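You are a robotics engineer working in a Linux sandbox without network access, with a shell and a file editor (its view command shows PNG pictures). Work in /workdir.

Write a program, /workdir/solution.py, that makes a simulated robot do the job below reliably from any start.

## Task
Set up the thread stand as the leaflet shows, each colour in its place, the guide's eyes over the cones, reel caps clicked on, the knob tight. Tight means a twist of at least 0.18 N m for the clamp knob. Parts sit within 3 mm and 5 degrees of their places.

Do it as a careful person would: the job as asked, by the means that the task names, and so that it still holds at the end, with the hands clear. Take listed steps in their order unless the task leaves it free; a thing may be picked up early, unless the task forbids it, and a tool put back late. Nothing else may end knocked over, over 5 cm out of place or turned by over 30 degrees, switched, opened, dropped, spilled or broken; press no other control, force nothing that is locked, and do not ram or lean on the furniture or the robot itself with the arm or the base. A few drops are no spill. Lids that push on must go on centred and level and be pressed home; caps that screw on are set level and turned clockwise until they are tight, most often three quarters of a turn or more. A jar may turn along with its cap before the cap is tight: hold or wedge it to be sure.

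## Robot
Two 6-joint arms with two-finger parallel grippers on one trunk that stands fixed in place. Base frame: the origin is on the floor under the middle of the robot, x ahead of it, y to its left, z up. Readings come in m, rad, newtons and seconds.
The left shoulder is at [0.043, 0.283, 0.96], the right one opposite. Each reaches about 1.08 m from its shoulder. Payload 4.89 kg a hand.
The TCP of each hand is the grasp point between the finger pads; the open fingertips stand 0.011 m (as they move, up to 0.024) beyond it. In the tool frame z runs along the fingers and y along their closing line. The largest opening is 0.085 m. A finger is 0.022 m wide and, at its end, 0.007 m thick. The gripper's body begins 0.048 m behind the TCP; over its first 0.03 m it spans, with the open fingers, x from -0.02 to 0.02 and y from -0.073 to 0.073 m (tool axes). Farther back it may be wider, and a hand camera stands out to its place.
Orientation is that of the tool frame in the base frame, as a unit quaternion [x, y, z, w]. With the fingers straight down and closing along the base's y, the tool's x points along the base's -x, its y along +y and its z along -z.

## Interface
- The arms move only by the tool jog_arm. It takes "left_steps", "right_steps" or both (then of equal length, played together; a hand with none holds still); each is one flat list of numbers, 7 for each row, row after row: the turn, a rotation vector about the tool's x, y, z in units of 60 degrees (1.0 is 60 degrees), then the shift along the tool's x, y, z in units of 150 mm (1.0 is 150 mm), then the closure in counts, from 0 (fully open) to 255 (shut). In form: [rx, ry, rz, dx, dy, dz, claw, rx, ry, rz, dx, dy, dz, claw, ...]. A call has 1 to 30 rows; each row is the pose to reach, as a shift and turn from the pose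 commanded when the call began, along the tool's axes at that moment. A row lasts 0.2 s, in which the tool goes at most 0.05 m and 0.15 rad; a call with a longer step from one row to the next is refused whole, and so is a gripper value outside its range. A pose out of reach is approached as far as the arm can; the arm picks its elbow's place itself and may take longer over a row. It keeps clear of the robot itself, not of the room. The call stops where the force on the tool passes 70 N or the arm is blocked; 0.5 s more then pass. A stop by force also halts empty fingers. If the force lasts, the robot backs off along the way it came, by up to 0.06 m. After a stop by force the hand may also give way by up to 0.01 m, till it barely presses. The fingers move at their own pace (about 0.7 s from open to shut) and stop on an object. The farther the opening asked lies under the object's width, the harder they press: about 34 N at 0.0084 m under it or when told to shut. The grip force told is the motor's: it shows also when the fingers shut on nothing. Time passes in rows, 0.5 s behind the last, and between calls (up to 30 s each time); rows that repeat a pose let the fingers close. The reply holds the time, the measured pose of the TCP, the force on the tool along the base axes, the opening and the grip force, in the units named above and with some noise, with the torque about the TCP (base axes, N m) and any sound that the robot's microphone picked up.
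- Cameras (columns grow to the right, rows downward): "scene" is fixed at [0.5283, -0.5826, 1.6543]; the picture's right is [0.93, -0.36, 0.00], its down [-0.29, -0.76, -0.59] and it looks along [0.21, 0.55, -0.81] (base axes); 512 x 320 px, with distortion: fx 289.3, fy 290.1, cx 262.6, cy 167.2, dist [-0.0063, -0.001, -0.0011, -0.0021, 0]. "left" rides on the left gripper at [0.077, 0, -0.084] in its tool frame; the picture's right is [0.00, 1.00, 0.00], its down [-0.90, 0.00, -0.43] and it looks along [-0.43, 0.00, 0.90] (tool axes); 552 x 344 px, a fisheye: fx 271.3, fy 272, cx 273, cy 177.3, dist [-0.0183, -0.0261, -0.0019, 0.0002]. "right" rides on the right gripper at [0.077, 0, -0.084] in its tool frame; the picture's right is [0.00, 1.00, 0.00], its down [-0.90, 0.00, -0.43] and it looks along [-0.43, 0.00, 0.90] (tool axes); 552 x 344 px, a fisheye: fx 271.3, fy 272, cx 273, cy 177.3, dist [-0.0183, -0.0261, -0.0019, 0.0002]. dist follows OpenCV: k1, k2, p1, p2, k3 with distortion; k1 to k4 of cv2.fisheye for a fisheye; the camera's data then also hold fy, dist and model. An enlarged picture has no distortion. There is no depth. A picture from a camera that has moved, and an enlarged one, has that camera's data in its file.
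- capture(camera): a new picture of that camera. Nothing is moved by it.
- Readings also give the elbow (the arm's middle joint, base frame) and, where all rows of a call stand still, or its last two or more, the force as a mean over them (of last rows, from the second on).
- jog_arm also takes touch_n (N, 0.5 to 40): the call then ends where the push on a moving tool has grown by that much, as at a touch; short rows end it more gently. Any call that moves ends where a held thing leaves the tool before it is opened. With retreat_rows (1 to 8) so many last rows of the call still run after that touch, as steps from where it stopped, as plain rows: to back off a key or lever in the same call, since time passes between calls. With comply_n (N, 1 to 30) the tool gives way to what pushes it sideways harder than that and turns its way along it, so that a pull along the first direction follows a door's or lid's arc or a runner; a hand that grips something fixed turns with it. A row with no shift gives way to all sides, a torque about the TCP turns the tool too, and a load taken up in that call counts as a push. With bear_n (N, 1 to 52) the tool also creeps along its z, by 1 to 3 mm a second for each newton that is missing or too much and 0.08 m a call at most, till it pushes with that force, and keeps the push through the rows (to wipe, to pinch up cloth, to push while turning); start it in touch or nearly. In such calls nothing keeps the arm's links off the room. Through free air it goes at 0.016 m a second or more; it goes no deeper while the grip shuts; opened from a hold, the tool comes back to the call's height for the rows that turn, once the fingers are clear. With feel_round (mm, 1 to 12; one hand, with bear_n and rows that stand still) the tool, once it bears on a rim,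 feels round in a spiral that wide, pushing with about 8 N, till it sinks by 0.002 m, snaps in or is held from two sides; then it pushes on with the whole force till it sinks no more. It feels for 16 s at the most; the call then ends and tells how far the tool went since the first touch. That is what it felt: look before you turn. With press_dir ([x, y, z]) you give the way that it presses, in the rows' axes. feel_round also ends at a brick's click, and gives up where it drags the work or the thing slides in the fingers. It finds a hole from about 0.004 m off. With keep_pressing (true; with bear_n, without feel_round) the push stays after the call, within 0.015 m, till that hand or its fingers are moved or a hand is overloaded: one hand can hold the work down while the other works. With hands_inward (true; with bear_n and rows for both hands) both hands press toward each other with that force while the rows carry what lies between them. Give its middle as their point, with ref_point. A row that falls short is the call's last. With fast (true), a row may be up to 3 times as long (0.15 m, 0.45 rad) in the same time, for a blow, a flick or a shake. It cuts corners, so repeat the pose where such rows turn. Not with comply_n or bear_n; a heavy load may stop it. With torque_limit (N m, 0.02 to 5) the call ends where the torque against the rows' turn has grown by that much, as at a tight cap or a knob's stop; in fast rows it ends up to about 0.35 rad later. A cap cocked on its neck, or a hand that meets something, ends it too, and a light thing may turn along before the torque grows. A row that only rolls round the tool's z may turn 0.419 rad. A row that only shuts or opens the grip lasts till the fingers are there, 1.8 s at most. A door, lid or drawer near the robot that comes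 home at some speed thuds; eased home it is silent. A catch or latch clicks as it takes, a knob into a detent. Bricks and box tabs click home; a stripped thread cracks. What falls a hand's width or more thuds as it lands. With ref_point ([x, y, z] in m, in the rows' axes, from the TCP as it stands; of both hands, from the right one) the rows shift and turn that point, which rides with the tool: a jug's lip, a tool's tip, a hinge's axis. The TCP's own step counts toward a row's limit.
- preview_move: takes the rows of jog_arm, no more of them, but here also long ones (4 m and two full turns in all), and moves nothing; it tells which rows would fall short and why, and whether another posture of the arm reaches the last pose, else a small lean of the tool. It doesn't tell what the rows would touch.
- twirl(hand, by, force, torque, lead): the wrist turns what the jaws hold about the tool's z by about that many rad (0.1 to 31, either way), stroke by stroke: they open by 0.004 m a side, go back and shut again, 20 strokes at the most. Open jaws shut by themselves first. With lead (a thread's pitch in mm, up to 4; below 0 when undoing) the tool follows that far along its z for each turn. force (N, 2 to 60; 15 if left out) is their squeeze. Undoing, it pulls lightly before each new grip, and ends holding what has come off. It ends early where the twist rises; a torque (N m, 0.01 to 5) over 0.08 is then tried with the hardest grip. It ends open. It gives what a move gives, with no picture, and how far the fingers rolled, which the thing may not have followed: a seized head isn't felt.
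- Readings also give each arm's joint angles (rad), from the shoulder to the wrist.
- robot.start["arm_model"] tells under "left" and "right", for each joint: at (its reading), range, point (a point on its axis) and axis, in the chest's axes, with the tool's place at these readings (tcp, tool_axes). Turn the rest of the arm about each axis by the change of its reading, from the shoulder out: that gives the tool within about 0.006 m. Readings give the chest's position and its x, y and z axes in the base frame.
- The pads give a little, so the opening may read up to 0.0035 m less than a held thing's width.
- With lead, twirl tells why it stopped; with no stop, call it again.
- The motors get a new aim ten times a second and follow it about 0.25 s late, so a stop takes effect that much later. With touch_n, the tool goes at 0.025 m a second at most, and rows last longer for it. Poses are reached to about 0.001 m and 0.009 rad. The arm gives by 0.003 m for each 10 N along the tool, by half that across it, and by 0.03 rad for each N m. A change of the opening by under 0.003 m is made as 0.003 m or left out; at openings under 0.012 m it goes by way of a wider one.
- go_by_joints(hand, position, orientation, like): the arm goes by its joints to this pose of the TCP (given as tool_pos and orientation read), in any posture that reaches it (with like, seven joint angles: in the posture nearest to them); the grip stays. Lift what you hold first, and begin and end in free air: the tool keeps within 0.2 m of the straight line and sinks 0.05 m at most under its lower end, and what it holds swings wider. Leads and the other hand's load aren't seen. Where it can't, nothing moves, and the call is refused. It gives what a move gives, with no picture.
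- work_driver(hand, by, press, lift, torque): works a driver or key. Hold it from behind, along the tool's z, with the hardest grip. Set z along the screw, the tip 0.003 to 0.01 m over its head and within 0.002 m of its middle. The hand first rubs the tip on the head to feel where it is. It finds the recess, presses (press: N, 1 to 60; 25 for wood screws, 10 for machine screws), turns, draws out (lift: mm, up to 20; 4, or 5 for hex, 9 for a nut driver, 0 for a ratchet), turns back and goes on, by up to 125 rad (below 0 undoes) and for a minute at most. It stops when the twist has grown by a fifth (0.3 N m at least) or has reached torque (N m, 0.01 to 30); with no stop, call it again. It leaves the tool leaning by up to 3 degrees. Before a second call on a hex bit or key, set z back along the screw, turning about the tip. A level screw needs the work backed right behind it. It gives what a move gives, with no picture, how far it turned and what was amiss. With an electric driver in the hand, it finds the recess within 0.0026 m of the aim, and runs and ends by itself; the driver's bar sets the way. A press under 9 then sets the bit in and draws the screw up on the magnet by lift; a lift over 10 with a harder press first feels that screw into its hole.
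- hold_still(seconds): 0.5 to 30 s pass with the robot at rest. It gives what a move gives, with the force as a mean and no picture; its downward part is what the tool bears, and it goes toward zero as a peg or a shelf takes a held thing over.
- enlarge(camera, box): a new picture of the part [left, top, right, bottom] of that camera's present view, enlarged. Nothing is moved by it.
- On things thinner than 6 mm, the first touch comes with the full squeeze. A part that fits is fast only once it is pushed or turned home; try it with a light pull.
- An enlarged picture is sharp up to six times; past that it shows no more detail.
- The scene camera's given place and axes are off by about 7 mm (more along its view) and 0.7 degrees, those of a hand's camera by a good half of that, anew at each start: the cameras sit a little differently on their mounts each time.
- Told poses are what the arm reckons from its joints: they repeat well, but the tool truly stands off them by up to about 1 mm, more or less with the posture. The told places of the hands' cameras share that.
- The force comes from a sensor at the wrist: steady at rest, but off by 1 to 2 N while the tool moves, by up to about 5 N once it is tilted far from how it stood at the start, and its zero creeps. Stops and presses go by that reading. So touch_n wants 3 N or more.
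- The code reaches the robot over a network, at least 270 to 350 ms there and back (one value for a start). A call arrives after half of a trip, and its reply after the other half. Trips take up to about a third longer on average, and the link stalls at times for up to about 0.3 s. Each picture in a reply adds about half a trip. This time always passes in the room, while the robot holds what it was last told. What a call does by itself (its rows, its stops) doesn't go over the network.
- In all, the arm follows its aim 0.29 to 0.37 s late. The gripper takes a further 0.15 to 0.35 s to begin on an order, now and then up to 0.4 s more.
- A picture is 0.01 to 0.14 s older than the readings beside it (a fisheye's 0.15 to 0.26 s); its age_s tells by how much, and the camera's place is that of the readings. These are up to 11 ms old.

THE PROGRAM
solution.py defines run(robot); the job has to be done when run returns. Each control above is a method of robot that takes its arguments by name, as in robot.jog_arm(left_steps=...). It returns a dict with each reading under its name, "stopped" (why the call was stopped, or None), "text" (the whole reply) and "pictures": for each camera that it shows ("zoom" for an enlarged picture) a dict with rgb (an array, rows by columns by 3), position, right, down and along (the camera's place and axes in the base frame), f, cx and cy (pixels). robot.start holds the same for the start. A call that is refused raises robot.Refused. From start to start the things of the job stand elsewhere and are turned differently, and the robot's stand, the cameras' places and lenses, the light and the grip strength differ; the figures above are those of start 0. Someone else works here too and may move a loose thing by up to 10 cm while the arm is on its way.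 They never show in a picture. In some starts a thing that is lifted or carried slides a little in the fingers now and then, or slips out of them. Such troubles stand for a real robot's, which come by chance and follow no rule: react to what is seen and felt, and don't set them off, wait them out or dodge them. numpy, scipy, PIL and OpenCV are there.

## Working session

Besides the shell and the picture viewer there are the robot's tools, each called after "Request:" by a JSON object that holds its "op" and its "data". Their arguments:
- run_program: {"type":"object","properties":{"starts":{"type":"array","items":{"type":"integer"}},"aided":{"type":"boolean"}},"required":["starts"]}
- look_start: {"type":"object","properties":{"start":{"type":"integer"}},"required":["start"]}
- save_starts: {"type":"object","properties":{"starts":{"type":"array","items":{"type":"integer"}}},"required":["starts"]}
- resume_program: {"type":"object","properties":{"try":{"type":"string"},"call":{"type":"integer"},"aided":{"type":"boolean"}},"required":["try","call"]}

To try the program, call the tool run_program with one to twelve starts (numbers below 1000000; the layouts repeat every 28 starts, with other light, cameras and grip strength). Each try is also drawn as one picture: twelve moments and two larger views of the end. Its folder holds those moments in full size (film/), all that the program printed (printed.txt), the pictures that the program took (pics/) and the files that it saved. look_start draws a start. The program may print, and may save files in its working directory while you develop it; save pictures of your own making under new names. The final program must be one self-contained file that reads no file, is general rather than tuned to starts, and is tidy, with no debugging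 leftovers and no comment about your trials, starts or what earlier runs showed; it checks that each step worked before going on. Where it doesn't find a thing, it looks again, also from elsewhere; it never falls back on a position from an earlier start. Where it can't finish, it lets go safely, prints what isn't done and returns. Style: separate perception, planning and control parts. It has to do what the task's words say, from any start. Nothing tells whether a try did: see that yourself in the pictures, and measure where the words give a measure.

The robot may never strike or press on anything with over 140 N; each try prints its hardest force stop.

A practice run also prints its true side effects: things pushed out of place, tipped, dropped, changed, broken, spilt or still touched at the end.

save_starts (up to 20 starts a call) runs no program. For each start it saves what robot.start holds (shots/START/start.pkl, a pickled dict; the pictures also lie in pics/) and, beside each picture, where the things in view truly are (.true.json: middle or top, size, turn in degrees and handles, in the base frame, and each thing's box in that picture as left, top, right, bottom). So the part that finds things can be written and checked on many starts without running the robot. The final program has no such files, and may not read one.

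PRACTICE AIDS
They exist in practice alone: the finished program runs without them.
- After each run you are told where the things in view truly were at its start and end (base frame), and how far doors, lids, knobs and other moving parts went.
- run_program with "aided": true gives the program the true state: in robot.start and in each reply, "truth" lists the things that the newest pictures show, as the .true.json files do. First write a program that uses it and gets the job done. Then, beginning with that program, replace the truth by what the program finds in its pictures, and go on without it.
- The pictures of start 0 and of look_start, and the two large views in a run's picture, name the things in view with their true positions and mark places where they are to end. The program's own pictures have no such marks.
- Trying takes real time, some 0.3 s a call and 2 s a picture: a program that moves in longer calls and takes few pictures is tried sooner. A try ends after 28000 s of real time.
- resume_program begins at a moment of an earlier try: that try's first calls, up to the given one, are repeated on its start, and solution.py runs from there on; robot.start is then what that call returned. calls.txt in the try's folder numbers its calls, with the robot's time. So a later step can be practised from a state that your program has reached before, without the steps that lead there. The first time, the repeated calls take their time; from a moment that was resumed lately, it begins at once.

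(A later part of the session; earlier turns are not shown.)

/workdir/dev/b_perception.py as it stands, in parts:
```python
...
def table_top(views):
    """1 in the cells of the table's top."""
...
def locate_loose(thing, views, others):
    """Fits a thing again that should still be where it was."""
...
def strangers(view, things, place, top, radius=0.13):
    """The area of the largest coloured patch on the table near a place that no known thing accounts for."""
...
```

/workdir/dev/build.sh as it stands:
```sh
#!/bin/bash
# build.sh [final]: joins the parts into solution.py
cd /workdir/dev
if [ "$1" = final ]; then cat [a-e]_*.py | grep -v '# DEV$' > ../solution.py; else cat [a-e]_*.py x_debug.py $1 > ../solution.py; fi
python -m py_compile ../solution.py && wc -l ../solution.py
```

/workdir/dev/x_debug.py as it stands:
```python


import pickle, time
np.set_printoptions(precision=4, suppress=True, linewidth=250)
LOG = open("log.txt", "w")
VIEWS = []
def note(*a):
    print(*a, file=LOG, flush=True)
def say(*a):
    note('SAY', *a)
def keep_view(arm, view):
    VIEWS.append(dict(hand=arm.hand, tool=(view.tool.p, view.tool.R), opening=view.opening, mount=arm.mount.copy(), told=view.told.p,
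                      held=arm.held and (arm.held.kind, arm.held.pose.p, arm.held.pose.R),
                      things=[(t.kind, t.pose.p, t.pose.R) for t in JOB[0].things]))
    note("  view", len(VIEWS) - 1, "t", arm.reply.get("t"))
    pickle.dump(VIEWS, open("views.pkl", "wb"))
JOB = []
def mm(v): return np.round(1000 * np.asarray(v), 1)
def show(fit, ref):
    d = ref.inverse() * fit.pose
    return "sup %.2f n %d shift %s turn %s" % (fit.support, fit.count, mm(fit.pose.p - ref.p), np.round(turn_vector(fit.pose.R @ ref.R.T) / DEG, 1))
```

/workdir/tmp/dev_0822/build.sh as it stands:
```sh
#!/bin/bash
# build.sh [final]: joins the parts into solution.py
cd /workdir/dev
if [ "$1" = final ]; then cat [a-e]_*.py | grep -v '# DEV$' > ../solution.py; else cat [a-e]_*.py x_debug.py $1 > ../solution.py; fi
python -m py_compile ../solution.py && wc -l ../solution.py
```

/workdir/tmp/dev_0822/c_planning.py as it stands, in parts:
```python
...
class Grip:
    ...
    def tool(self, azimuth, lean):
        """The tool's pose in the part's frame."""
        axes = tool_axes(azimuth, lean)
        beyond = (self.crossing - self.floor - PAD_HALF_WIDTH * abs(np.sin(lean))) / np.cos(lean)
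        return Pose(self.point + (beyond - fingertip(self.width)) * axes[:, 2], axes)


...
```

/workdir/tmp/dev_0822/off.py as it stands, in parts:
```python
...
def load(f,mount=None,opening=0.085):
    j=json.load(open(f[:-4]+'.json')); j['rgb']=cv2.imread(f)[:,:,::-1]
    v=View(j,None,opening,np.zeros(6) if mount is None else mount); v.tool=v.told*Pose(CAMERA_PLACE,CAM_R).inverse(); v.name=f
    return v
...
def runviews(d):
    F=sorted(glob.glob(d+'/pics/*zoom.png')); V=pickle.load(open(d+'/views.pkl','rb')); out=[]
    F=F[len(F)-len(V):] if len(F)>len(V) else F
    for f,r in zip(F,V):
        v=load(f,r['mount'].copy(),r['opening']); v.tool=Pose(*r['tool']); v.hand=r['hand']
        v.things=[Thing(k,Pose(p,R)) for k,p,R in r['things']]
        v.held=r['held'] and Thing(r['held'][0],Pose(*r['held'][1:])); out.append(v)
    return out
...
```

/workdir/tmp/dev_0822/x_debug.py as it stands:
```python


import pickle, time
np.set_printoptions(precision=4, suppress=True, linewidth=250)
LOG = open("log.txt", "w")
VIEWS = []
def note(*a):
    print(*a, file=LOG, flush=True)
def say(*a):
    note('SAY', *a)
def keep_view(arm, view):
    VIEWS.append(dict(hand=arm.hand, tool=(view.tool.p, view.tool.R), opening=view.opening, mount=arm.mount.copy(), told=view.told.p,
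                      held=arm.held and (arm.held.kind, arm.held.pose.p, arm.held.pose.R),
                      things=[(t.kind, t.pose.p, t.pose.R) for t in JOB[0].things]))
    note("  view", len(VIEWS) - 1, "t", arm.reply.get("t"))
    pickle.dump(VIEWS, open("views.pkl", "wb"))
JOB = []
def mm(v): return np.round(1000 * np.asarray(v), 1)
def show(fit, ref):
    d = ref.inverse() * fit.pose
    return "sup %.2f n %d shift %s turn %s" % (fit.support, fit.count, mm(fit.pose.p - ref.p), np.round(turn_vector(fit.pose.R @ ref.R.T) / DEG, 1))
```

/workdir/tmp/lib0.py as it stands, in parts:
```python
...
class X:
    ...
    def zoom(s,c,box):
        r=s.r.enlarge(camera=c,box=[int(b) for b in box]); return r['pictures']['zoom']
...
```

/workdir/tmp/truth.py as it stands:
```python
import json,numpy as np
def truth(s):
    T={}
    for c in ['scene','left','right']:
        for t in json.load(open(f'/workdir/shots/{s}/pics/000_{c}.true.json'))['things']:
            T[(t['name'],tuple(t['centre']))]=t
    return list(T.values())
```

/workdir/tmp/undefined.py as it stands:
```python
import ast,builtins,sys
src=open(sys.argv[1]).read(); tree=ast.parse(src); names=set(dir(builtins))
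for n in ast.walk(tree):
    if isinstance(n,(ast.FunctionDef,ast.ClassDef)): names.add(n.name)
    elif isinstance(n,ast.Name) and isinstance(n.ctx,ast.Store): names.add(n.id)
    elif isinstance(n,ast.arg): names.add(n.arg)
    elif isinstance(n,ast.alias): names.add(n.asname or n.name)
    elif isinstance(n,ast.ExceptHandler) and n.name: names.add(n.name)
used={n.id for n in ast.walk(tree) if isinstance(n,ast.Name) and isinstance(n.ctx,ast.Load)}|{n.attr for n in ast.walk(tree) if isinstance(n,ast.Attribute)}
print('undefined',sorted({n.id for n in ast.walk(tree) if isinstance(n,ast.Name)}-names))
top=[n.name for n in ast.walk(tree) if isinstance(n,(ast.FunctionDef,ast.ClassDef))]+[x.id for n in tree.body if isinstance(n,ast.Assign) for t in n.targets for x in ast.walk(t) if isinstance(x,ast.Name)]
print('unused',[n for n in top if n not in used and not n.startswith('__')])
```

```bash
cd /workdir; dev/build.sh final; python tmp/undefined.py solution.py; awk 'length>120{print FILENAME": "FNR": "length}' solution.py; grep -n -E "note\(|say\(|JOB|DEV|keep_view|self\.info|self\.tries" solution.py; python -m pyflakes solution.py 2>/dev/null
```

```text
2298 ../solution.py
undefined []
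unused ['run']
```

```bash
cd /workdir; cat > tmp/t64.py <<'E'
exec(open('/workdir/dev/off.py').read())
n=0
for d in sys.argv[1:]:
    if len(glob.glob(d+'/pics/*zoom.png'))!=len(pickle.load(open(d+'/views.pkl','rb'))): continue
    V=runviews(d); L=open(d+'/log.txt').read().splitlines(); top=table_top(V[:4])
    for i,l in enumerate(L):
        if l.startswith('  view') and L[i+1].startswith('refit'):
            k=int(l.split()[1]); v=V[k]; kind=L[i+1][6:].split(' sup')[0]
            part=min((t for t in v.things if t.kind==kind),key=lambda t:np.linalg.norm((t.middle-v.tool.p)[:2]))
            f=locate_loose(part,[v],v.things)
            if f.support<0.5: continue
            part.pose=f.pose; n+=1
            a=strangers(v,v.things,part.middle,top)
            if a>0.00015: print(d,k,kind,round(v.f),round(a*1e6))
print(n)
E
D=$(ls -d runs/02[0-4]_*/views.pkl runs/02[78]_*/views.pkl | xargs -n1 dirname); n=$(echo "$D" | wc -l); (python tmp/t64.py $(echo "$D" | head -$((n/2))) > tmp/o1.txt 2>&1 &  python tmp/t64.py $(echo "$D" | tail -$((n-n/2)))  > tmp/o2.txt 2>&1; wait); cat tmp/o1.txt tmp/o2.txt | head -60
```

```text
runs/021_start133 21 red cone 291 352
runs/021_start135 18 holder 291 976
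runs/021_start135 23 holder 291 1040
runs/021_start135 24 holder 426 416
runs/021_start138 25 yellow cone 291 880
runs/021_start138 30 yellow cone 291 800
runs/021_start143 35 blue cone 291 2464
492
runs/024_start21 30 red cone 291 336
runs/027_start4 55 yellow cone 291 2144
runs/027_start4 60 yellow cone 291 2448
runs/028_start26 35 yellow cone 291 528
runs/028_start26 40 yellow cone 291 480
runs/028_start4 48 yellow cone 291 2160
runs/028_start4 53 yellow cone 291 2144
416
```

```bash
cd /workdir; cp solution.py tmp/final_v2.py; cat tmp/endcheck.py
```

```text
"""paste 'name x y z yaw' rows; checks against places in the base frame"""
import numpy as np, sys, re
W={"holder":[(-.09,.008),(0,.008),(.09,.008)],"red":[(-.09,.008)],"yellow":[(0,.008)],"blue":[(.09,.008)],"green":[(-.1,-.052)],"purple":[(-.045,-.052)],
   "cushion":[(.085,-.05)],"mast":[(0,.058)],"guide":[(0,.0345)],"cap":[(-.1,-.052),(-.045,-.052)],"knob":[(0,.058)]}
N=["holder"]*3+["red","yellow","blue","green","purple","cushion","mast","guide","cap","cap","knob"]
for l in sys.stdin:
    v=l.split()
    if not v: continue
    s,v=v[0],np.array(v[1:],float); b=v[:2]/1e3; a=np.radians(v[2]); P=v[3:31].reshape(-1,2)/1e3; ym,yg=v[31:33]
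    best=None
    for da in np.radians(np.linspace(-.5,.5,11)):
        R=np.array([[np.cos(a+da),-np.sin(a+da)],[np.sin(a+da),np.cos(a+da)]])
        e=[min(np.linalg.norm((p-b)@R-w) for w in W[n]) for n,p in zip(N,P)]
        if best is None or sum(e)<sum(best): best=e
    print(s,"worst %.1f mm (%s)"%(1e3*max(best),N[int(np.argmax(best))]),"mast %+d guide %+d deg"%((ym-v[2]+90)%180-90,(yg-v[2]+180)%360-180))
```

Request:
{"op": "run_program", "data": {"starts": [197,199,201,203,204,209,212,214,215,216,217,218]}}

```text
start 197: the program ran to its end; ended at 942 s after 371 calls; force stops 0; side effects: none; picture: runs/030_start197/film.png
truly, at the start (base frame, m): thread stand base middle [0.885, 0.073, 0.782], turned 97.0 degrees; cone holder middle [0.621, 0.248, 0.765], turned 75.0 degrees; cone holder middle [0.711, 0.326, 0.765], turned -150.0 degrees; cone holder middle [0.93, 0.322, 0.765], turned -98.0 degrees; red overlock cone middle [0.779, 0.451, 0.796], turned -22.0 degrees; yellow overlock cone middle [0.883, 0.43, 0.796], turned 147.0 degrees; blue overlock cone middle [0.642, 0.498, 0.796], turned 35.0 degrees; green cotton reel middle [0.814, -0.265, 0.767], turned 126.0 degrees; purple cotton reel middle [0.748, -0.467, 0.767], turned -134.0 degrees; pin cushion middle [0.645, -0.24, 0.758], turned 35.0 degrees; guide mast middle [0.828, -0.165, 0.849], turned -114.0 degrees; thread guide middle [0.665, 0.053, 0.747], turned -62.0 degrees; reel cap middle [0.964, -0.31, 0.748], turned 78.0 degrees; reel cap middle [0.906, -0.302, 0.748], turned -65.0 degrees; clamp knob middle [0.665, -0.329, 0.752], turned -83.0 degrees; mast block middle [0.828, -0.165, 0.756], turned -114.0 degrees
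truly, at the end (base frame, m): thread stand base middle [0.885, 0.073, 0.782], turned 97.0 degrees; cone holder middle [0.889, -0.017, 0.779], turned 32.0 degrees; cone holder middle [0.877, 0.073, 0.779], turned -73.0 degrees; cone holder middle [0.867, 0.162, 0.779], turned -111.0 degrees; red overlock cone middle [0.889, -0.016, 0.814], turned -55.0 degrees; yellow overlock cone middle [0.878, 0.073, 0.814], turned 134.0 degrees; blue overlock cone middle [0.867, 0.162, 0.814], turned 2.0 degrees; green cotton reel middle [0.949, -0.02, 0.781], turned 137.0 degrees; purple cotton reel middle [0.943, 0.036, 0.781], turned -69.0 degrees; pin cushion middle [0.924, 0.164, 0.772], turned 53.0 degrees; guide mast middle [0.828, 0.066, 0.857], turned -81.0 degrees; thread guide middle [0.851, 0.069, 0.941], turned 97.0 degrees; reel cap middle [0.942, 0.035, 0.817], turned 135.0 degrees; reel cap middle [0.949, -0.02, 0.817], turned -58.0 degrees; clamp knob middle [0.828, 0.066, 0.96], turned -74.0 degrees
The thread stand is set up.

start 199: the program ran to its end; ended at 1144 s after 491 calls; force stops 0; side effects: none; picture: runs/030_start199/film.png
truly, at the start (base frame, m): thread stand base middle [0.86, -0.023, 0.782], turned -97.0 degrees; cone holder middle [0.894, 0.191, 0.765], turned 116.0 degrees; cone holder middle [0.822, 0.517, 0.765], turned 62.0 degrees; cone holder middle [0.967, 0.333, 0.765], turned 78.0 degrees; red overlock cone middle [0.685, 0.311, 0.796], turned 118.0 degrees; yellow overlock cone middle [0.941, 0.47, 0.796], turned 138.0 degrees; blue overlock cone middle [0.712, 0.438, 0.796], turned 13.0 degrees; green cotton reel middle [0.646, -0.077, 0.767], turned -131.0 degrees; purple cotton reel middle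 [0.609, -0.321, 0.767], turned -154.0 degrees; pin cushion middle [0.824, -0.463, 0.758], turned 91.0 degrees; guide mast middle [0.834, -0.267, 0.849], turned -116.0 degrees; thread guide middle [0.663, 0.068, 0.747], turned -55.0 degrees; reel cap middle [0.736, -0.29, 0.748], turned -50.0 degrees; reel cap middle [0.728, -0.21, 0.748], turned -100.0 degrees; clamp knob middle [0.639, -0.232, 0.752], turned -105.0 degrees
truly, at the end (base frame, m): thread stand base middle [0.86, -0.023, 0.782], turned -97.0 degrees; cone holder middle [0.857, -0.114, 0.779], turned 98.0 degrees; cone holder middle [0.878, 0.065, 0.779], turned 16.0 degrees; cone holder middle [0.868, -0.024, 0.779], turned 60.0 degrees; red overlock cone middle [0.879, 0.066, 0.814], turned 101.0 degrees; yellow overlock cone middle [0.868, -0.024, 0.814], turned 102.0 degrees; blue overlock cone middle [0.857, -0.113, 0.814], turned -23.0 degrees; green cotton reel middle [0.82, 0.082, 0.781], turned -138.0 degrees; purple cotton reel middle [0.814, 0.028, 0.781], turned -161.0 degrees; pin cushion middle [0.8, -0.101, 0.772], turned 94.0 degrees; guide mast middle [0.917, -0.03, 0.857], turned -94.0 degrees; thread guide middle [0.894, -0.027, 0.941], turned -97.0 degrees; reel cap middle [0.813, 0.028, 0.817], turned -67.0 degrees; reel cap middle [0.82, 0.082, 0.817], turned -88.0 degrees; clamp knob middle [0.917, -0.03, 0.96], turned -122.0 degrees
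holder: the holder is not where it was
The thread stand is set up.

start 201: the program ran to its end; ended at 1330 s after 592 calls; force stops 0; side effects: none; picture: runs/030_start201/film.png
truly, at the start (base frame, m): thread stand base middle [0.804, 0.018, 0.782], turned -92.0 degrees; cone holder middle [0.621, 0.332, 0.765], turned 111.0 degrees; cone holder middle [0.758, 0.473, 0.765], turned -175.0 degrees; cone holder middle [0.953, 0.368, 0.765], turned -78.0 degrees; red overlock cone middle [0.806, 0.234, 0.796], turned 59.0 degrees; yellow overlock cone middle [0.715, 0.231, 0.796], turned -80.0 degrees; blue overlock cone middle [0.954, 0.165, 0.796], turned -45.0 degrees; green cotton reel middle [0.971, -0.397, 0.767], turned 173.0 degrees; purple cotton reel middle [0.745, -0.46, 0.767], turned 72.0 degrees; pin cushion middle [0.799, -0.38, 0.758], turned 14.0 degrees; guide mast middle [0.831, -0.263, 0.849], turned -92.0 degrees; thread guide middle [0.625, -0.055, 0.747], turned -89.0 degrees; reel cap middle [0.888, -0.184, 0.748], turned 82.0 degrees; reel cap middle [0.748, -0.234, 0.748], turned -47.0 degrees; clamp knob middle [0.615, -0.483, 0.752], turned -45.0 degrees; mast block middle [0.831, -0.263, 0.756], turned -92.0 degrees
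truly, at the end (base frame, m): thread stand base middle [0.804, 0.018, 0.782], turned -92.0 degrees; cone holder middle [0.812, 0.018, 0.779], turned -31.0 degrees; cone holder middle [0.815, 0.108, 0.779], turned 153.0 degrees; cone holder middle [0.808, -0.072, 0.779], turned -110.0 degrees; red overlock cone middle [0.815, 0.109, 0.814], turned 47.0 degrees; yellow overlock cone middle [0.812, 0.017, 0.814], turned -82.0 degrees; blue overlock cone middle [0.808, -0.072, 0.814], turned -57.0 degrees; green cotton reel middle [0.756, 0.12, 0.781], turned 152.0 degrees; purple cotton reel middle [0.754, 0.066, 0.781], turned 80.0 degrees; pin cushion middle [0.75, -0.064, 0.772], turned 13.0 degrees; guide mast middle [0.862, 0.016, 0.857], turned -91.0 degrees; thread guide middle [0.839, 0.017, 0.941], turned -92.0 degrees; reel cap middle [0.753, 0.065, 0.817], turned 50.0 degrees; reel cap middle [0.755, 0.12, 0.817], turned -57.0 degrees; clamp knob middle [0.862, 0.016, 0.96], turned -16.0 degrees
cushion: the right arm was stopped: stopped in row 4 (right hand): the held thing left the tool; the commanded pose is now the measured one
cushion: the cushion does not go on
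cushion: the cushion does not go on
guide: the guide does not sit in its place
The thread stand is set up.

start 203: the program ran to its end; ended at 1048 s after 418 calls; force stops 0; side effects: none; picture: runs/030_start203/film.png
truly, at the start (base frame, m): thread stand base middle [0.798, 0.05, 0.782], turned -87.0 degrees; cone holder middle [0.697, 0.295, 0.765], turned 79.0 degrees; cone holder middle [0.866, 0.457, 0.765], turned 133.0 degrees; cone holder middle [0.674, 0.401, 0.765], turned -107.0 degrees; red overlock cone middle [1.031, 0.382, 0.796], turned -123.0 degrees; yellow overlock cone middle [0.784, 0.333, 0.796], turned -157.0 degrees; blue overlock cone middle [0.957, -0.004, 0.796], turned -13.0 degrees; green cotton reel middle [0.824, -0.346, 0.767], turned 122.0 degrees; purple cotton reel middle [0.604, -0.226, 0.767], turned 41.0 degrees; pin cushion middle [0.955, -0.284, 0.758], turned 137.0 degrees; guide mast middle [0.787, -0.154, 0.849], turned -96.0 degrees; thread guide middle [0.652, -0.076, 0.747], turned 87.0 degrees; reel cap middle [0.767, -0.326, 0.748], turned -178.0 degrees; reel cap middle [0.668, -0.336, 0.748], turned 8.0 degrees; clamp knob middle [0.866, -0.219, 0.752], turned -109.0 degrees; mast block middle [0.787, -0.154, 0.756], turned -96.0 degrees
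truly, at the end (base frame, m): thread stand base middle [0.797, 0.05, 0.782], turned -86.0 degrees; cone holder middle [0.806, 0.051, 0.779], turned -58.0 degrees; cone holder middle [0.811, -0.039, 0.779], turned 166.0 degrees; cone holder middle [0.8, 0.14, 0.779], turned -124.0 degrees; red overlock cone middle [0.8, 0.14, 0.814], turned -139.0 degrees; yellow overlock cone middle [0.806, 0.051, 0.814], turned 166.0 degrees; blue overlock cone middle [0.811, -0.04, 0.814], turned -35.0 degrees; green cotton reel middle [0.74, 0.146, 0.781], turned 103.0 degrees; purple cotton reel middle [0.743, 0.092, 0.781], turned 84.0 degrees; pin cushion middle [0.752, -0.038, 0.772], turned 140.0 degrees; guide mast middle [0.855, 0.053, 0.857], turned -86.0 degrees; thread guide middle [0.832, 0.051, 0.941], turned -87.0 degrees; reel cap middle [0.739, 0.146, 0.817], turned 175.0 degrees; reel cap middle [0.743, 0.091, 0.817], turned 2.0 degrees; clamp knob middle [0.855, 0.053, 0.96], turned -140.0 degrees
holder: the left arm was stopped: stopped in row 12 (left hand): the held thing left the tool; the commanded pose is now the measured one
blue cone: the blue cone is not where it was
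guide: the left arm was stopped: stopped in row 4 (left hand): the held thing left the tool; the commanded pose is now the measured one
The thread stand is set up.

start 204: the program ran to its end; ended at 882 s after 358 calls; force stops 0; side effects: none; picture: runs/030_start204/film.png
truly, at the start (base frame, m): thread stand base middle [0.85, 0.023, 0.782], turned -176.0 degrees; cone holder middle [0.638, 0.186, 0.765], turned 148.0 degrees; cone holder middle [0.746, 0.2, 0.765], turned -158.0 degrees; cone holder middle [0.955, 0.288, 0.765], turned 106.0 degrees; red overlock cone middle [0.721, 0.314, 0.796], turned 68.0 degrees; yellow overlock cone middle [0.987, 0.411, 0.796], turned -113.0 degrees; blue overlock cone middle [0.845, 0.176, 0.796], turned -53.0 degrees; green cotton reel middle [0.782, -0.419, 0.767], turned 170.0 degrees; purple cotton reel middle [0.742, -0.272, 0.767], turned 169.0 degrees; pin cushion middle [0.706, -0.135, 0.758], turned -101.0 degrees; guide mast middle [0.965, -0.233, 0.849], turned -123.0 degrees; thread guide middle [0.627, 0.025, 0.747], turned -92.0 degrees; reel cap middle [0.676, -0.29, 0.748], turned 172.0 degrees; reel cap middle [0.636, -0.158, 0.748], turned -92.0 degrees; clamp knob middle [0.626, -0.275, 0.752], turned -101.0 degrees; mast block middle [0.965, -0.233, 0.756], turned -123.0 degrees
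truly, at the end (base frame, m): thread stand base middle [0.85, 0.023, 0.782], turned -176.0 degrees; cone holder middle [0.851, 0.015, 0.779], turned -67.0 degrees; cone holder middle [0.76, 0.009, 0.779], turned -174.0 degrees; cone holder middle [0.94, 0.021, 0.779], turned 80.0 degrees; red overlock cone middle [0.94, 0.02, 0.814], turned 32.0 degrees; yellow overlock cone middle [0.85, 0.016, 0.814], turned -169.0 degrees; blue overlock cone middle [0.76, 0.01, 0.814], turned -51.0 degrees; green cotton reel middle [0.947, 0.081, 0.781], turned 153.0 degrees; purple cotton reel middle [0.892, 0.078, 0.781], turned 163.0 degrees; pin cushion middle [0.762, 0.068, 0.772], turned -157.0 degrees; guide mast middle [0.854, -0.035, 0.857], turned -179.0 degrees; thread guide middle [0.853, -0.011, 0.941], turned -178.0 degrees; reel cap middle [0.946, 0.082, 0.817], turned 175.0 degrees; reel cap middle [0.891, 0.078, 0.817], turned -48.0 degrees; clamp knob middle [0.854, -0.035, 0.96], turned -103.0 degrees
The thread stand is set up.

start 209: the program ran to its end; ended at 920 s after 377 calls; force stops 0; side effects: none; picture: runs/030_start209/film.png
truly, at the start (base frame, m): thread stand base middle [0.789, 0.029, 0.782], turned -86.0 degrees; cone holder middle [0.661, 0.295, 0.765], turned 53.0 degrees; cone holder middle [1.071, 0.363, 0.765], turned 150.0 degrees; cone holder middle [0.839, 0.298, 0.765], turned -70.0 degrees; red overlock cone middle [0.922, 0.192, 0.796], turned 90.0 degrees; yellow overlock cone middle [0.744, 0.461, 0.796], turned 163.0 degrees; blue overlock cone middle [0.944, 0.289, 0.796], turned -49.0 degrees; green cotton reel middle [0.749, -0.404, 0.767], turned -104.0 degrees; purple cotton reel middle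 [0.849, -0.284, 0.767], turned -5.0 degrees; pin cushion middle [0.633, -0.247, 0.758], turned -75.0 degrees; guide mast middle [0.87, -0.185, 0.849], turned -75.0 degrees; thread guide middle [0.643, 0.073, 0.747], turned -90.0 degrees; reel cap middle [1.014, -0.278, 0.748], turned -76.0 degrees; reel cap middle [0.776, -0.206, 0.748], turned -79.0 degrees; clamp knob middle [0.599, -0.095, 0.752], turned 85.0 degrees
truly, at the end (base frame, m): thread stand base middle [0.789, 0.029, 0.782], turned -86.0 degrees; cone holder middle [0.79, 0.119, 0.779], turned 37.0 degrees; cone holder middle [0.804, -0.06, 0.779], turned 134.0 degrees; cone holder middle [0.797, 0.029, 0.779], turned 154.0 degrees; red overlock cone middle [0.79, 0.118, 0.814], turned 84.0 degrees; yellow overlock cone middle [0.797, 0.03, 0.814], turned 118.0 degrees; blue overlock cone middle [0.804, -0.06, 0.814], turned -75.0 degrees; green cotton reel middle [0.73, 0.125, 0.781], turned -124.0 degrees; purple cotton reel middle [0.734, 0.07, 0.781], turned -1.0 degrees; pin cushion middle [0.746, -0.06, 0.772], turned -71.0 degrees; guide mast middle [0.847, 0.033, 0.857], turned -83.0 degrees; thread guide middle [0.824, 0.031, 0.941], turned -86.0 degrees; reel cap middle [0.734, 0.07, 0.817], turned -32.0 degrees; reel cap middle [0.73, 0.125, 0.817], turned -95.0 degrees; clamp knob middle [0.847, 0.033, 0.96], turned 74.0 degrees
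The thread stand is set up.

start 212: the program ran to its end; ended at 1071 s after 445 calls; force stops 0; side effects: none; picture: runs/030_start212/film.png
truly, at the start (base frame, m): thread stand base middle [0.807, 0.043, 0.782], turned -86.0 degrees; cone holder middle [0.947, 0.126, 0.765], turned 19.0 degrees; cone holder middle [0.656, 0.418, 0.765], turned 85.0 degrees; cone holder middle [0.866, 0.336, 0.765], turned -49.0 degrees; red overlock cone middle [0.725, 0.297, 0.796], turned -3.0 degrees; yellow overlock cone middle [0.792, 0.43, 0.796], turned -63.0 degrees; blue overlock cone middle [0.839, 0.536, 0.796], turned -37.0 degrees; green cotton reel middle [0.634, -0.096, 0.767], turned 93.0 degrees; purple cotton reel middle [0.628, -0.305, 0.767], turned 73.0 degrees; pin cushion middle [0.614, -0.244, 0.758], turned 95.0 degrees; guide mast middle [0.781, -0.192, 0.849], turned -98.0 degrees; thread guide middle [0.632, 0.07, 0.747], turned -109.0 degrees; reel cap middle [0.679, -0.18, 0.748], turned -105.0 degrees; reel cap middle [0.974, -0.311, 0.748], turned 44.0 degrees; clamp knob middle [0.901, -0.283, 0.752], turned -107.0 degrees; mast block middle [0.781, -0.192, 0.756], turned -98.0 degrees
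truly, at the end (base frame, m): thread stand base middle [0.807, 0.043, 0.782], turned -86.0 degrees; cone holder middle [0.822, -0.047, 0.779], turned 14.0 degrees; cone holder middle [0.808, 0.133, 0.779], turned 60.0 degrees; cone holder middle [0.815, 0.043, 0.779], turned 176.0 degrees; red overlock cone middle [0.808, 0.133, 0.814], turned -19.0 degrees; yellow overlock cone middle [0.816, 0.043, 0.814], turned -125.0 degrees; blue overlock cone middle [0.822, -0.046, 0.814], turned -82.0 degrees; green cotton reel middle [0.748, 0.138, 0.781], turned 97.0 degrees; purple cotton reel middle [0.752, 0.084, 0.781], turned 68.0 degrees; pin cushion middle [0.764, -0.045, 0.772], turned 101.0 degrees; guide mast middle [0.865, 0.048, 0.857], turned -84.0 degrees; thread guide middle [0.842, 0.046, 0.941], turned -85.0 degrees; reel cap middle [0.748, 0.138, 0.817], turned -125.0 degrees; reel cap middle [0.752, 0.084, 0.817], turned 38.0 degrees; clamp knob middle [0.865, 0.048, 0.96], turned -96.0 degrees
mast: the mast does not go down
yellow cone: the left arm was stopped: stopped in row 5 (left hand): the held thing left the tool; the commanded pose is now the measured one
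cap: the cap is not where it was
The thread stand is set up.

start 214: the program ran to its end; ended at 938 s after 370 calls; force stops 0; side effects: none; picture: runs/030_start214/film.png
truly, at the start (base frame, m): thread stand base middle [0.816, -0.074, 0.782], turned -90.0 degrees; cone holder middle [0.645, 0.308, 0.765], turned -27.0 degrees; cone holder middle [0.863, 0.245, 0.765], turned 45.0 degrees; cone holder middle [0.91, 0.141, 0.765], turned 72.0 degrees; red overlock cone middle [0.658, 0.092, 0.796], turned 88.0 degrees; yellow overlock cone middle [0.958, 0.339, 0.796], turned -156.0 degrees; blue overlock cone middle [0.984, 0.043, 0.796], turned 71.0 degrees; green cotton reel middle [0.694, -0.581, 0.767], turned 68.0 degrees; purple cotton reel middle [0.849, -0.397, 0.767], turned -18.0 degrees; pin cushion middle [0.953, -0.264, 0.758], turned -88.0 degrees; guide mast middle [0.84, -0.278, 0.849], turned -101.0 degrees; thread guide middle [0.621, -0.095, 0.747], turned -76.0 degrees; reel cap middle [0.74, -0.316, 0.748], turned 62.0 degrees; reel cap middle [0.756, -0.385, 0.748], turned 9.0 degrees; clamp knob middle [0.763, -0.508, 0.752], turned -7.0 degrees; mast block middle [0.84, -0.278, 0.756], turned -101.0 degrees
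truly, at the end (base frame, m): thread stand base middle [0.816, -0.074, 0.782], turned -90.0 degrees; cone holder middle [0.824, 0.016, 0.779], turned -47.0 degrees; cone holder middle [0.824, -0.074, 0.779], turned 175.0 degrees; cone holder middle [0.824, -0.164, 0.779], turned 59.0 degrees; red overlock cone middle [0.823, 0.016, 0.814], turned 88.0 degrees; yellow overlock cone middle [0.823, -0.075, 0.814], turned -175.0 degrees; blue overlock cone middle [0.824, -0.164, 0.814], turned 61.0 degrees; green cotton reel middle [0.764, 0.026, 0.781], turned 68.0 degrees; purple cotton reel middle [0.763, -0.029, 0.781], turned -9.0 degrees; pin cushion middle [0.766, -0.159, 0.772], turned -88.0 degrees; guide mast middle [0.874, -0.074, 0.857], turned -90.0 degrees; thread guide middle [0.851, -0.074, 0.941], turned -89.0 degrees; reel cap middle [0.764, -0.029, 0.817], turned 52.0 degrees; reel cap middle [0.764, 0.026, 0.817], turned 8.0 degrees; clamp knob middle [0.874, -0.074, 0.96], turned -33.0 degrees
holder: the fingers did not close on the holder
The thread stand is set up.

start 215: the program ran to its end; ended at 477 s after 179 calls; force stops 0; side effects: none; picture: runs/030_start215/film.png
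truly, at the start (base frame, m): thread stand base middle [0.878, 0.049, 0.782], turned 84.0 degrees; cone holder middle [0.716, 0.487, 0.765], turned 127.0 degrees; cone holder middle [0.977, 0.369, 0.765], turned 155.0 degrees; cone holder middle [0.909, 0.525, 0.765], turned 121.0 degrees; red overlock cone middle [0.883, 0.373, 0.796], turned -15.0 degrees; yellow overlock cone middle [1.066, 0.467, 0.796], turned 92.0 degrees; blue overlock cone middle [0.714, 0.34, 0.796], turned 135.0 degrees; green cotton reel middle [1.014, -0.151, 0.767], turned -24.0 degrees; purple cotton reel middle [0.896, -0.327, 0.767], turned -126.0 degrees; pin cushion middle [0.728, -0.285, 0.758], turned 32.0 degrees; guide mast middle [0.919, -0.216, 0.849], turned -98.0 degrees; thread guide middle [0.726, 0.128, 0.747], turned -90.0 degrees; reel cap middle [0.674, -0.108, 0.748], turned 143.0 degrees; reel cap middle [0.813, -0.214, 0.748], turned 144.0 degrees; clamp knob middle [0.751, -0.203, 0.752], turned -121.0 degrees; mast block middle [0.919, -0.216, 0.756], turned -98.0 degrees
truly, at the end (base frame, m): thread stand base middle [0.878, 0.049, 0.782], turned 84.0 degrees; cone holder middle [0.861, -0.04, 0.779], turned 81.0 degrees; cone holder middle [0.879, 0.139, 0.779], turned 119.0 degrees; cone holder middle [0.87, 0.049, 0.779], turned 95.0 degrees; red overlock cone middle [0.861, -0.039, 0.814], turned -51.0 degrees; yellow overlock cone middle [0.87, 0.048, 0.814], turned -24.0 degrees; blue overlock cone middle [0.879, 0.139, 0.814], turned 130.0 degrees; green cotton reel middle [1.215, -0.179, 0.755], turned -95.0 degrees; purple cotton reel middle [0.896, -0.327, 0.767], turned -126.0 degrees; pin cushion middle [0.728, -0.285, 0.758], turned 32.0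 degrees; guide mast middle [0.82, 0.054, 0.857], turned -96.0 degrees; thread guide middle [0.726, 0.128, 0.747], turned -90.0 degrees; reel cap middle [0.674, -0.108, 0.748], turned 143.0 degrees; reel cap middle [0.813, -0.214, 0.748], turned 144.0 degrees; clamp knob middle [0.751, -0.203, 0.752], turned -121.0 degrees
green reel: the right arm was stopped: stopped in row 8 (right hand): the held thing left the tool; the commanded pose is now the measured one
Stopped: the green reel is not to be found. Not done: fit the green reel, fit the purple reel, fit the cap, fit the cap, fit the cushion, fit the guide, fit the knob, tighten the knob, straighten the guide.

start 216: the program ran to its end; ended at 914 s after 383 calls; force stops 0; side effects: none; picture: runs/030_start216/film.png
truly, at the start (base frame, m): thread stand base middle [0.804, -0.026, 0.782], turned -86.0 degrees; cone holder middle [0.625, 0.109, 0.765], turned -171.0 degrees; cone holder middle [1.032, 0.293, 0.765], turned -147.0 degrees; cone holder middle [0.816, 0.428, 0.765], turned 95.0 degrees; red overlock cone middle [0.72, 0.499, 0.796], turned -8.0 degrees; yellow overlock cone middle [0.912, 0.525, 0.796], turned -121.0 degrees; blue overlock cone middle [0.891, 0.209, 0.796], turned 114.0 degrees; green cotton reel middle [0.955, -0.388, 0.767], turned 153.0 degrees; purple cotton reel middle [0.958, 0.042, 0.767], turned 93.0 degrees; pin cushion middle [0.848, -0.316, 0.758], turned 92.0 degrees; guide mast middle [0.901, -0.235, 0.849], turned -82.0 degrees; thread guide middle [0.709, 0.314, 0.747], turned 0.0 degrees; reel cap middle [0.685, -0.35, 0.748], turned 136.0 degrees; reel cap middle [0.798, -0.393, 0.748], turned -101.0 degrees; clamp knob middle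 [0.663, -0.217, 0.752], turned 130.0 degrees; mast block middle [0.901, -0.235, 0.756], turned -82.0 degrees
truly, at the end (base frame, m): thread stand base middle [0.803, -0.026, 0.782], turned -86.0 degrees; cone holder middle [0.811, -0.026, 0.779], turned 73.0 degrees; cone holder middle [0.817, -0.115, 0.779], turned -162.0 degrees; cone holder middle [0.805, 0.064, 0.779], turned 69.0 degrees; red overlock cone middle [0.805, 0.064, 0.814], turned -43.0 degrees; yellow overlock cone middle [0.811, -0.025, 0.814], turned -177.0 degrees; blue overlock cone middle [0.817, -0.115, 0.814], turned 89.0 degrees; green cotton reel middle [0.744, 0.07, 0.781], turned 138.0 degrees; purple cotton reel middle [0.748, 0.015, 0.781], turned 178.0 degrees; pin cushion middle [0.759, -0.114, 0.772], turned 77.0 degrees; guide mast middle [0.861, -0.021, 0.857], turned -87.0 degrees; thread guide middle [0.837, -0.023, 0.941], turned -86.0 degrees; reel cap middle [0.748, 0.015, 0.817], turned 140.0 degrees; reel cap middle [0.743, 0.07, 0.817], turned -97.0 degrees; clamp knob middle [0.861, -0.021, 0.96], turned 109.0 degrees
The thread stand is set up.

start 217: the program ran to its end; ended at 1209 s after 476 calls; force stops 0; side effects: none; picture: runs/030_start217/film.png
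truly, at the start (base frame, m): thread stand base middle [0.795, 0.059, 0.782], turned -90.0 degrees; cone holder middle [0.965, 0.137, 0.765], turned 67.0 degrees; cone holder middle [0.689, 0.403, 0.765], turned -171.0 degrees; cone holder middle [0.686, 0.274, 0.765], turned -34.0 degrees; red overlock cone middle [1.057, 0.305, 0.796], turned 70.0 degrees; yellow overlock cone middle [0.959, 0.405, 0.796], turned 90.0 degrees; blue overlock cone middle [0.894, 0.264, 0.796], turned -113.0 degrees; green cotton reel middle [0.973, -0.277, 0.767], turned -176.0 degrees; purple cotton reel middle [0.726, -0.138, 0.767], turned 15.0 degrees; pin cushion middle [0.717, -0.262, 0.758], turned -118.0 degrees; guide mast middle [0.812, -0.181, 0.849], turned -97.0 degrees; thread guide middle [0.641, 0.042, 0.747], turned -84.0 degrees; reel cap middle [0.82, -0.287, 0.748], turned 116.0 degrees; reel cap middle [0.716, -0.357, 0.748], turned 91.0 degrees; clamp knob middle [0.763, -0.496, 0.752], turned 87.0 degrees; mast block middle [0.812, -0.181, 0.756], turned -97.0 degrees
truly, at the end (base frame, m): thread stand base middle [0.795, 0.06, 0.782], turned -89.0 degrees; cone holder middle [0.804, -0.03, 0.779], turned 54.0 degrees; cone holder middle [0.803, 0.15, 0.779], turned 170.0 degrees; cone holder middle [0.803, 0.06, 0.779], turned -174.0 degrees; red overlock cone middle [0.803, 0.149, 0.814], turned 68.0 degrees; yellow overlock cone middle [0.803, 0.059, 0.814], turned 80.0 degrees; blue overlock cone middle [0.804, -0.03, 0.814], turned -133.0 degrees; green cotton reel middle [0.743, 0.159, 0.781], turned 154.0 degrees; purple cotton reel middle [0.743, 0.104, 0.781], turned 46.0 degrees; pin cushion middle [0.746, -0.026, 0.772], turned -88.0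 degrees; guide mast middle [0.853, 0.06, 0.857], turned -88.0 degrees; thread guide middle [0.83, 0.06, 0.941], turned -89.0 degrees; reel cap middle [0.742, 0.159, 0.817], turned 146.0 degrees; reel cap middle [0.743, 0.104, 0.817], turned 92.0 degrees; clamp knob middle [0.853, 0.06, 0.96], turned 92.0 degrees
holder: the left arm was stopped: stopped in row 6 (left hand): the held thing left the tool; the commanded pose is now the measured one
red cone: the left arm was stopped: stopped in row 5 (left hand): the held thing left the tool; the commanded pose is now the measured one
red cone: the left arm was stopped: stopped in row 4 (left hand): the held thing left the tool; the commanded pose is now the measured one
red cone: the left arm was stopped: stopped in row 5 (left hand): the held thing left the tool; the commanded pose is now the measured one
The thread stand is set up.

start 218: the program ran to its end; ended at 1033 s after 444 calls; force stops 0; side effects: none; picture: runs/030_start218/film.png
truly, at the start (base frame, m): thread stand base middle [0.868, -0.061, 0.782], turned -79.0 degrees; cone holder middle [0.748, 0.215, 0.765], turned -17.0 degrees; cone holder middle [0.653, 0.164, 0.765], turned -71.0 degrees; cone holder middle [0.745, 0.328, 0.765], turned -8.0 degrees; red overlock cone middle [0.898, 0.487, 0.796], turned -80.0 degrees; yellow overlock cone middle [0.858, 0.17, 0.796], turned 13.0 degrees; blue overlock cone middle [0.928, 0.274, 0.796], turned -96.0 degrees; green cotton reel middle [0.807, -0.381, 0.767], turned -7.0 degrees; purple cotton reel middle [0.724, -0.285, 0.767], turned -70.0 degrees; pin cushion middle [0.873, -0.424, 0.758], turned 131.0 degrees; guide mast middle [0.911, -0.33, 0.849], turned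 -98.0 degrees; thread guide middle [0.706, -0.014, 0.747], turned -86.0 degrees; reel cap middle [0.917, -0.245, 0.748], turned 100.0 degrees; reel cap middle [0.797, -0.511, 0.748], turned 101.0 degrees; clamp knob middle [0.836, -0.292, 0.752], turned -166.0 degrees
truly, at the end (base frame, m): thread stand base middle [0.868, -0.061, 0.782], turned -79.0 degrees; cone holder middle [0.876, -0.059, 0.779], turned -46.0 degrees; cone holder middle [0.859, 0.029, 0.779], turned -70.0 degrees; cone holder middle [0.893, -0.147, 0.779], turned -57.0 degrees; red overlock cone middle [0.859, 0.03, 0.814], turned -109.0 degrees; yellow overlock cone middle [0.876, -0.059, 0.814], turned -6.0 degrees; blue overlock cone middle [0.893, -0.147, 0.814], turned -135.0 degrees; green cotton reel middle [0.798, 0.028, 0.781], turned -17.0 degrees; purple cotton reel middle [0.809, -0.027, 0.781], turned -49.0 degrees; pin cushion middle [0.834, -0.154, 0.772], turned 112.0 degrees; guide mast middle [0.924, -0.05, 0.857], turned -79.0 degrees; thread guide middle [0.901, -0.054, 0.941], turned -79.0 degrees; reel cap middle [0.808, -0.027, 0.817], turned 31.0 degrees; reel cap middle [0.798, 0.027, 0.817], turned 122.0 degrees; clamp knob middle [0.924, -0.05, 0.96], turned -156.0 degrees
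purple reel: the purple reel is not where it was
The thread stand is set up.
```

```bash
cd /workdir; python tmp/endcheck.py <<'E'
197 885 73 97 889 -17 877 73 867 162 889 -16 878 73 867 162 949 -20 943 36 924 164 828 66 851 69 942 35 949 -20 828 66 -81 97
199 860 -23 -97 857 -114 878 65 868 -24 879 66 868 -24 857 -113 820 82 814 28 800 -101 917 -30 894 -27 813 28 820 82 917 -30 -94 -97
201 804 18 -92 812 18 815 108 808 -72 815 109 812 17 808 -72 756 120 754 66 750 -64 862 16 839 17 753 65 755 120 862 16 -91 -92
203 797 50 -86 806 51 811 -39 800 140 800 140 806 51 811 -40 740 146 743 92 752 -38 855 53 832 51 739 146 743 91 855 53 -86 -87
204 850 23 -176 851 15 760 9 940 21 940 20 850 16 760 10 947 81 892 78 762 68 854 -35 853 -11 946 82 891 78 854 -35 -179 -178
209 789 29 -86 790 119 804 -60 797 29 790 118 797 30 804 -60 730 125 734 70 746 -60 847 33 824 31 734 70 730 125 847 33 -83 -86
212 807 43 -86 822 -47 808 133 815 43 808 133 816 43 822 -46 748 138 752 84 764 -45 865 48 842 46 748 138 752 84 865 48 -84 -85
214 816 -74 -90 824 16 824 -74 824 -164 823 16 823 -75 824 -164 764 26 763 -29 766 -159 874 -74 851 -74 764 -29 764 26 874 -74 -90 -89
216 803 -26 -86 811 -26 817 -115 805 64 805 64 811 -25 817 -115 744 70 748 15 759 -114 861 -21 837 -23 748 15 743 70 861 -21 -87 -86
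217 795 60 -89 804 -30 803 150 803 60 803 149 803 59 804 -30 743 159 743 104 746 -26 853 60 830 60 742 159 743 104 853 60 -88 -89
218 868 -61 -79 876 -59 859 29 893 -147 859 30 876 -59 893 -147 798 28 809 -27 834 -154 924 -50 901 -54 808 -27 798 27 924 -50 -79 -79
E
ls runs/030_start215 runs/030_start201/pics | head -30; ls runs/030_start201/pics | wc -l
```

```text
197 worst 1.5 mm (red) mast +2 guide +0 deg
199 worst 0.7 mm (holder) mast +3 guide +0 deg
201 worst 1.4 mm (red) mast +1 guide +0 deg
203 worst 1.2 mm (guide) mast +0 guide -1 deg
204 worst 1.1 mm (yellow) mast -3 guide -2 deg
209 worst 1.4 mm (red) mast +3 guide +0 deg
212 worst 1.2 mm (yellow) mast +2 guide +1 deg
214 worst 1.4 mm (yellow) mast +0 guide +1 deg
216 worst 1.0 mm (cap) mast -1 guide +0 deg
217 worst 1.3 mm (red) mast +1 guide +0 deg
218 worst 1.1 mm (red) mast +0 guide +0 deg
runs/030_start201/pics:
000_left.json
000_left.png
000_right.json
000_right.png
000_scene.json
000_scene.png
002_zoom.json
002_zoom.png
005_zoom.json
005_zoom.png
009_zoom.json
009_zoom.png
011_zoom.json
011_zoom.png
014_zoom.json
014_zoom.png
019_zoom.json
019_zoom.png
022_zoom.json
022_zoom.png
030_zoom.json
030_zoom.png
036_zoom.json
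036_zoom.png
040_zoom.json
040_zoom.png
043_zoom.json
043_zoom.png
051_zoom.json
190
```

View /workdir/runs/030_start215/film.png

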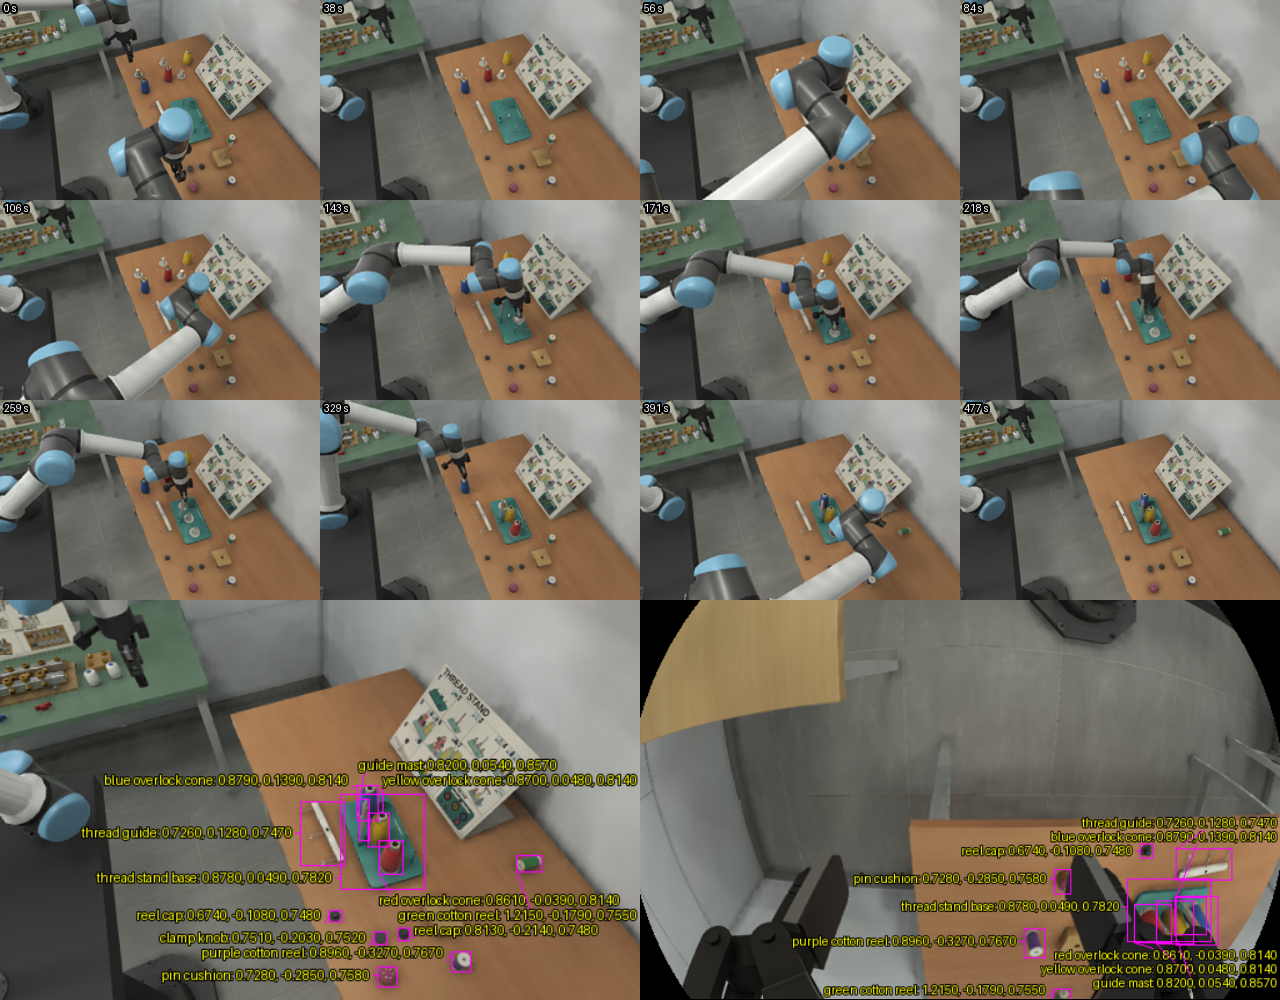

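```bash
cd /workdir; head -5 runs/030_start201/calls.txt; cat > tmp/ps.py <<'E'
import sys,glob,cv2,numpy as np,re
d=sys.argv[1]; a,b=int(sys.argv[2]),int(sys.argv[3]); cols=int(sys.argv[4]) if len(sys.argv)>4 else 5; S=int(sys.argv[5]) if len(sys.argv)>5 else 300
T={int(l.split()[0]):l.split()[1] for l in open(d+'/calls.txt') if l[0].isdigit()}
ims=[]
for f in sorted(glob.glob(d+'/pics/*zoom.png')):
    n=int(re.search(r'(\d+)_zoom',f).group(1))
    if a<=n<=b:
        im=cv2.resize(cv2.imread(f),(S,S),interpolation=cv2.INTER_AREA); cv2.putText(im,f"{n} {T.get(n,'')}s",(4,18),0,.55,(0,255,255),2); ims.append(im)
while len(ims)%cols: ims.append(ims[0]*0)
cv2.imwrite('/workdir/tmp/g.png',np.vstack([np.hstack(ims[i:i+cols]) for i in range(0,len(ims),cols)]))
E
ls runs/030_start201/pics/*zoom.png | sed 's/.*\///;s/_zoom.png//' | tr '\n' ' '; grep -v -E "jog_arm$|enlarge$" runs/030_start201/calls.txt | head
```

```text
1 3.1 s jog_arm
2 3.4 s enlarge
3 7.0 s jog_arm
4 7.3 s enlarge
5 10.9 s jog_arm
002 005 009 011 014 019 022 030 036 040 043 051 057 060 062 071 078 082 084 093 100 102 109 115 118 125 130 133 140 145 149 151 158 164 166 168 175 181 183 185 192 198 200 203 209 216 218 220 229 231 234 236 240 242 245 247 253 258 321 324 327 329 332 337 400 402 405 407 411 416 421 424 426 433 441 443 445 448 450 453 456 458 464 469 471 473 480 485 488 635 637 647 
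```

```bash
cd /workdir; python tmp/ps.py runs/030_start201 216 426 6 260
```

```text
(no output)
```

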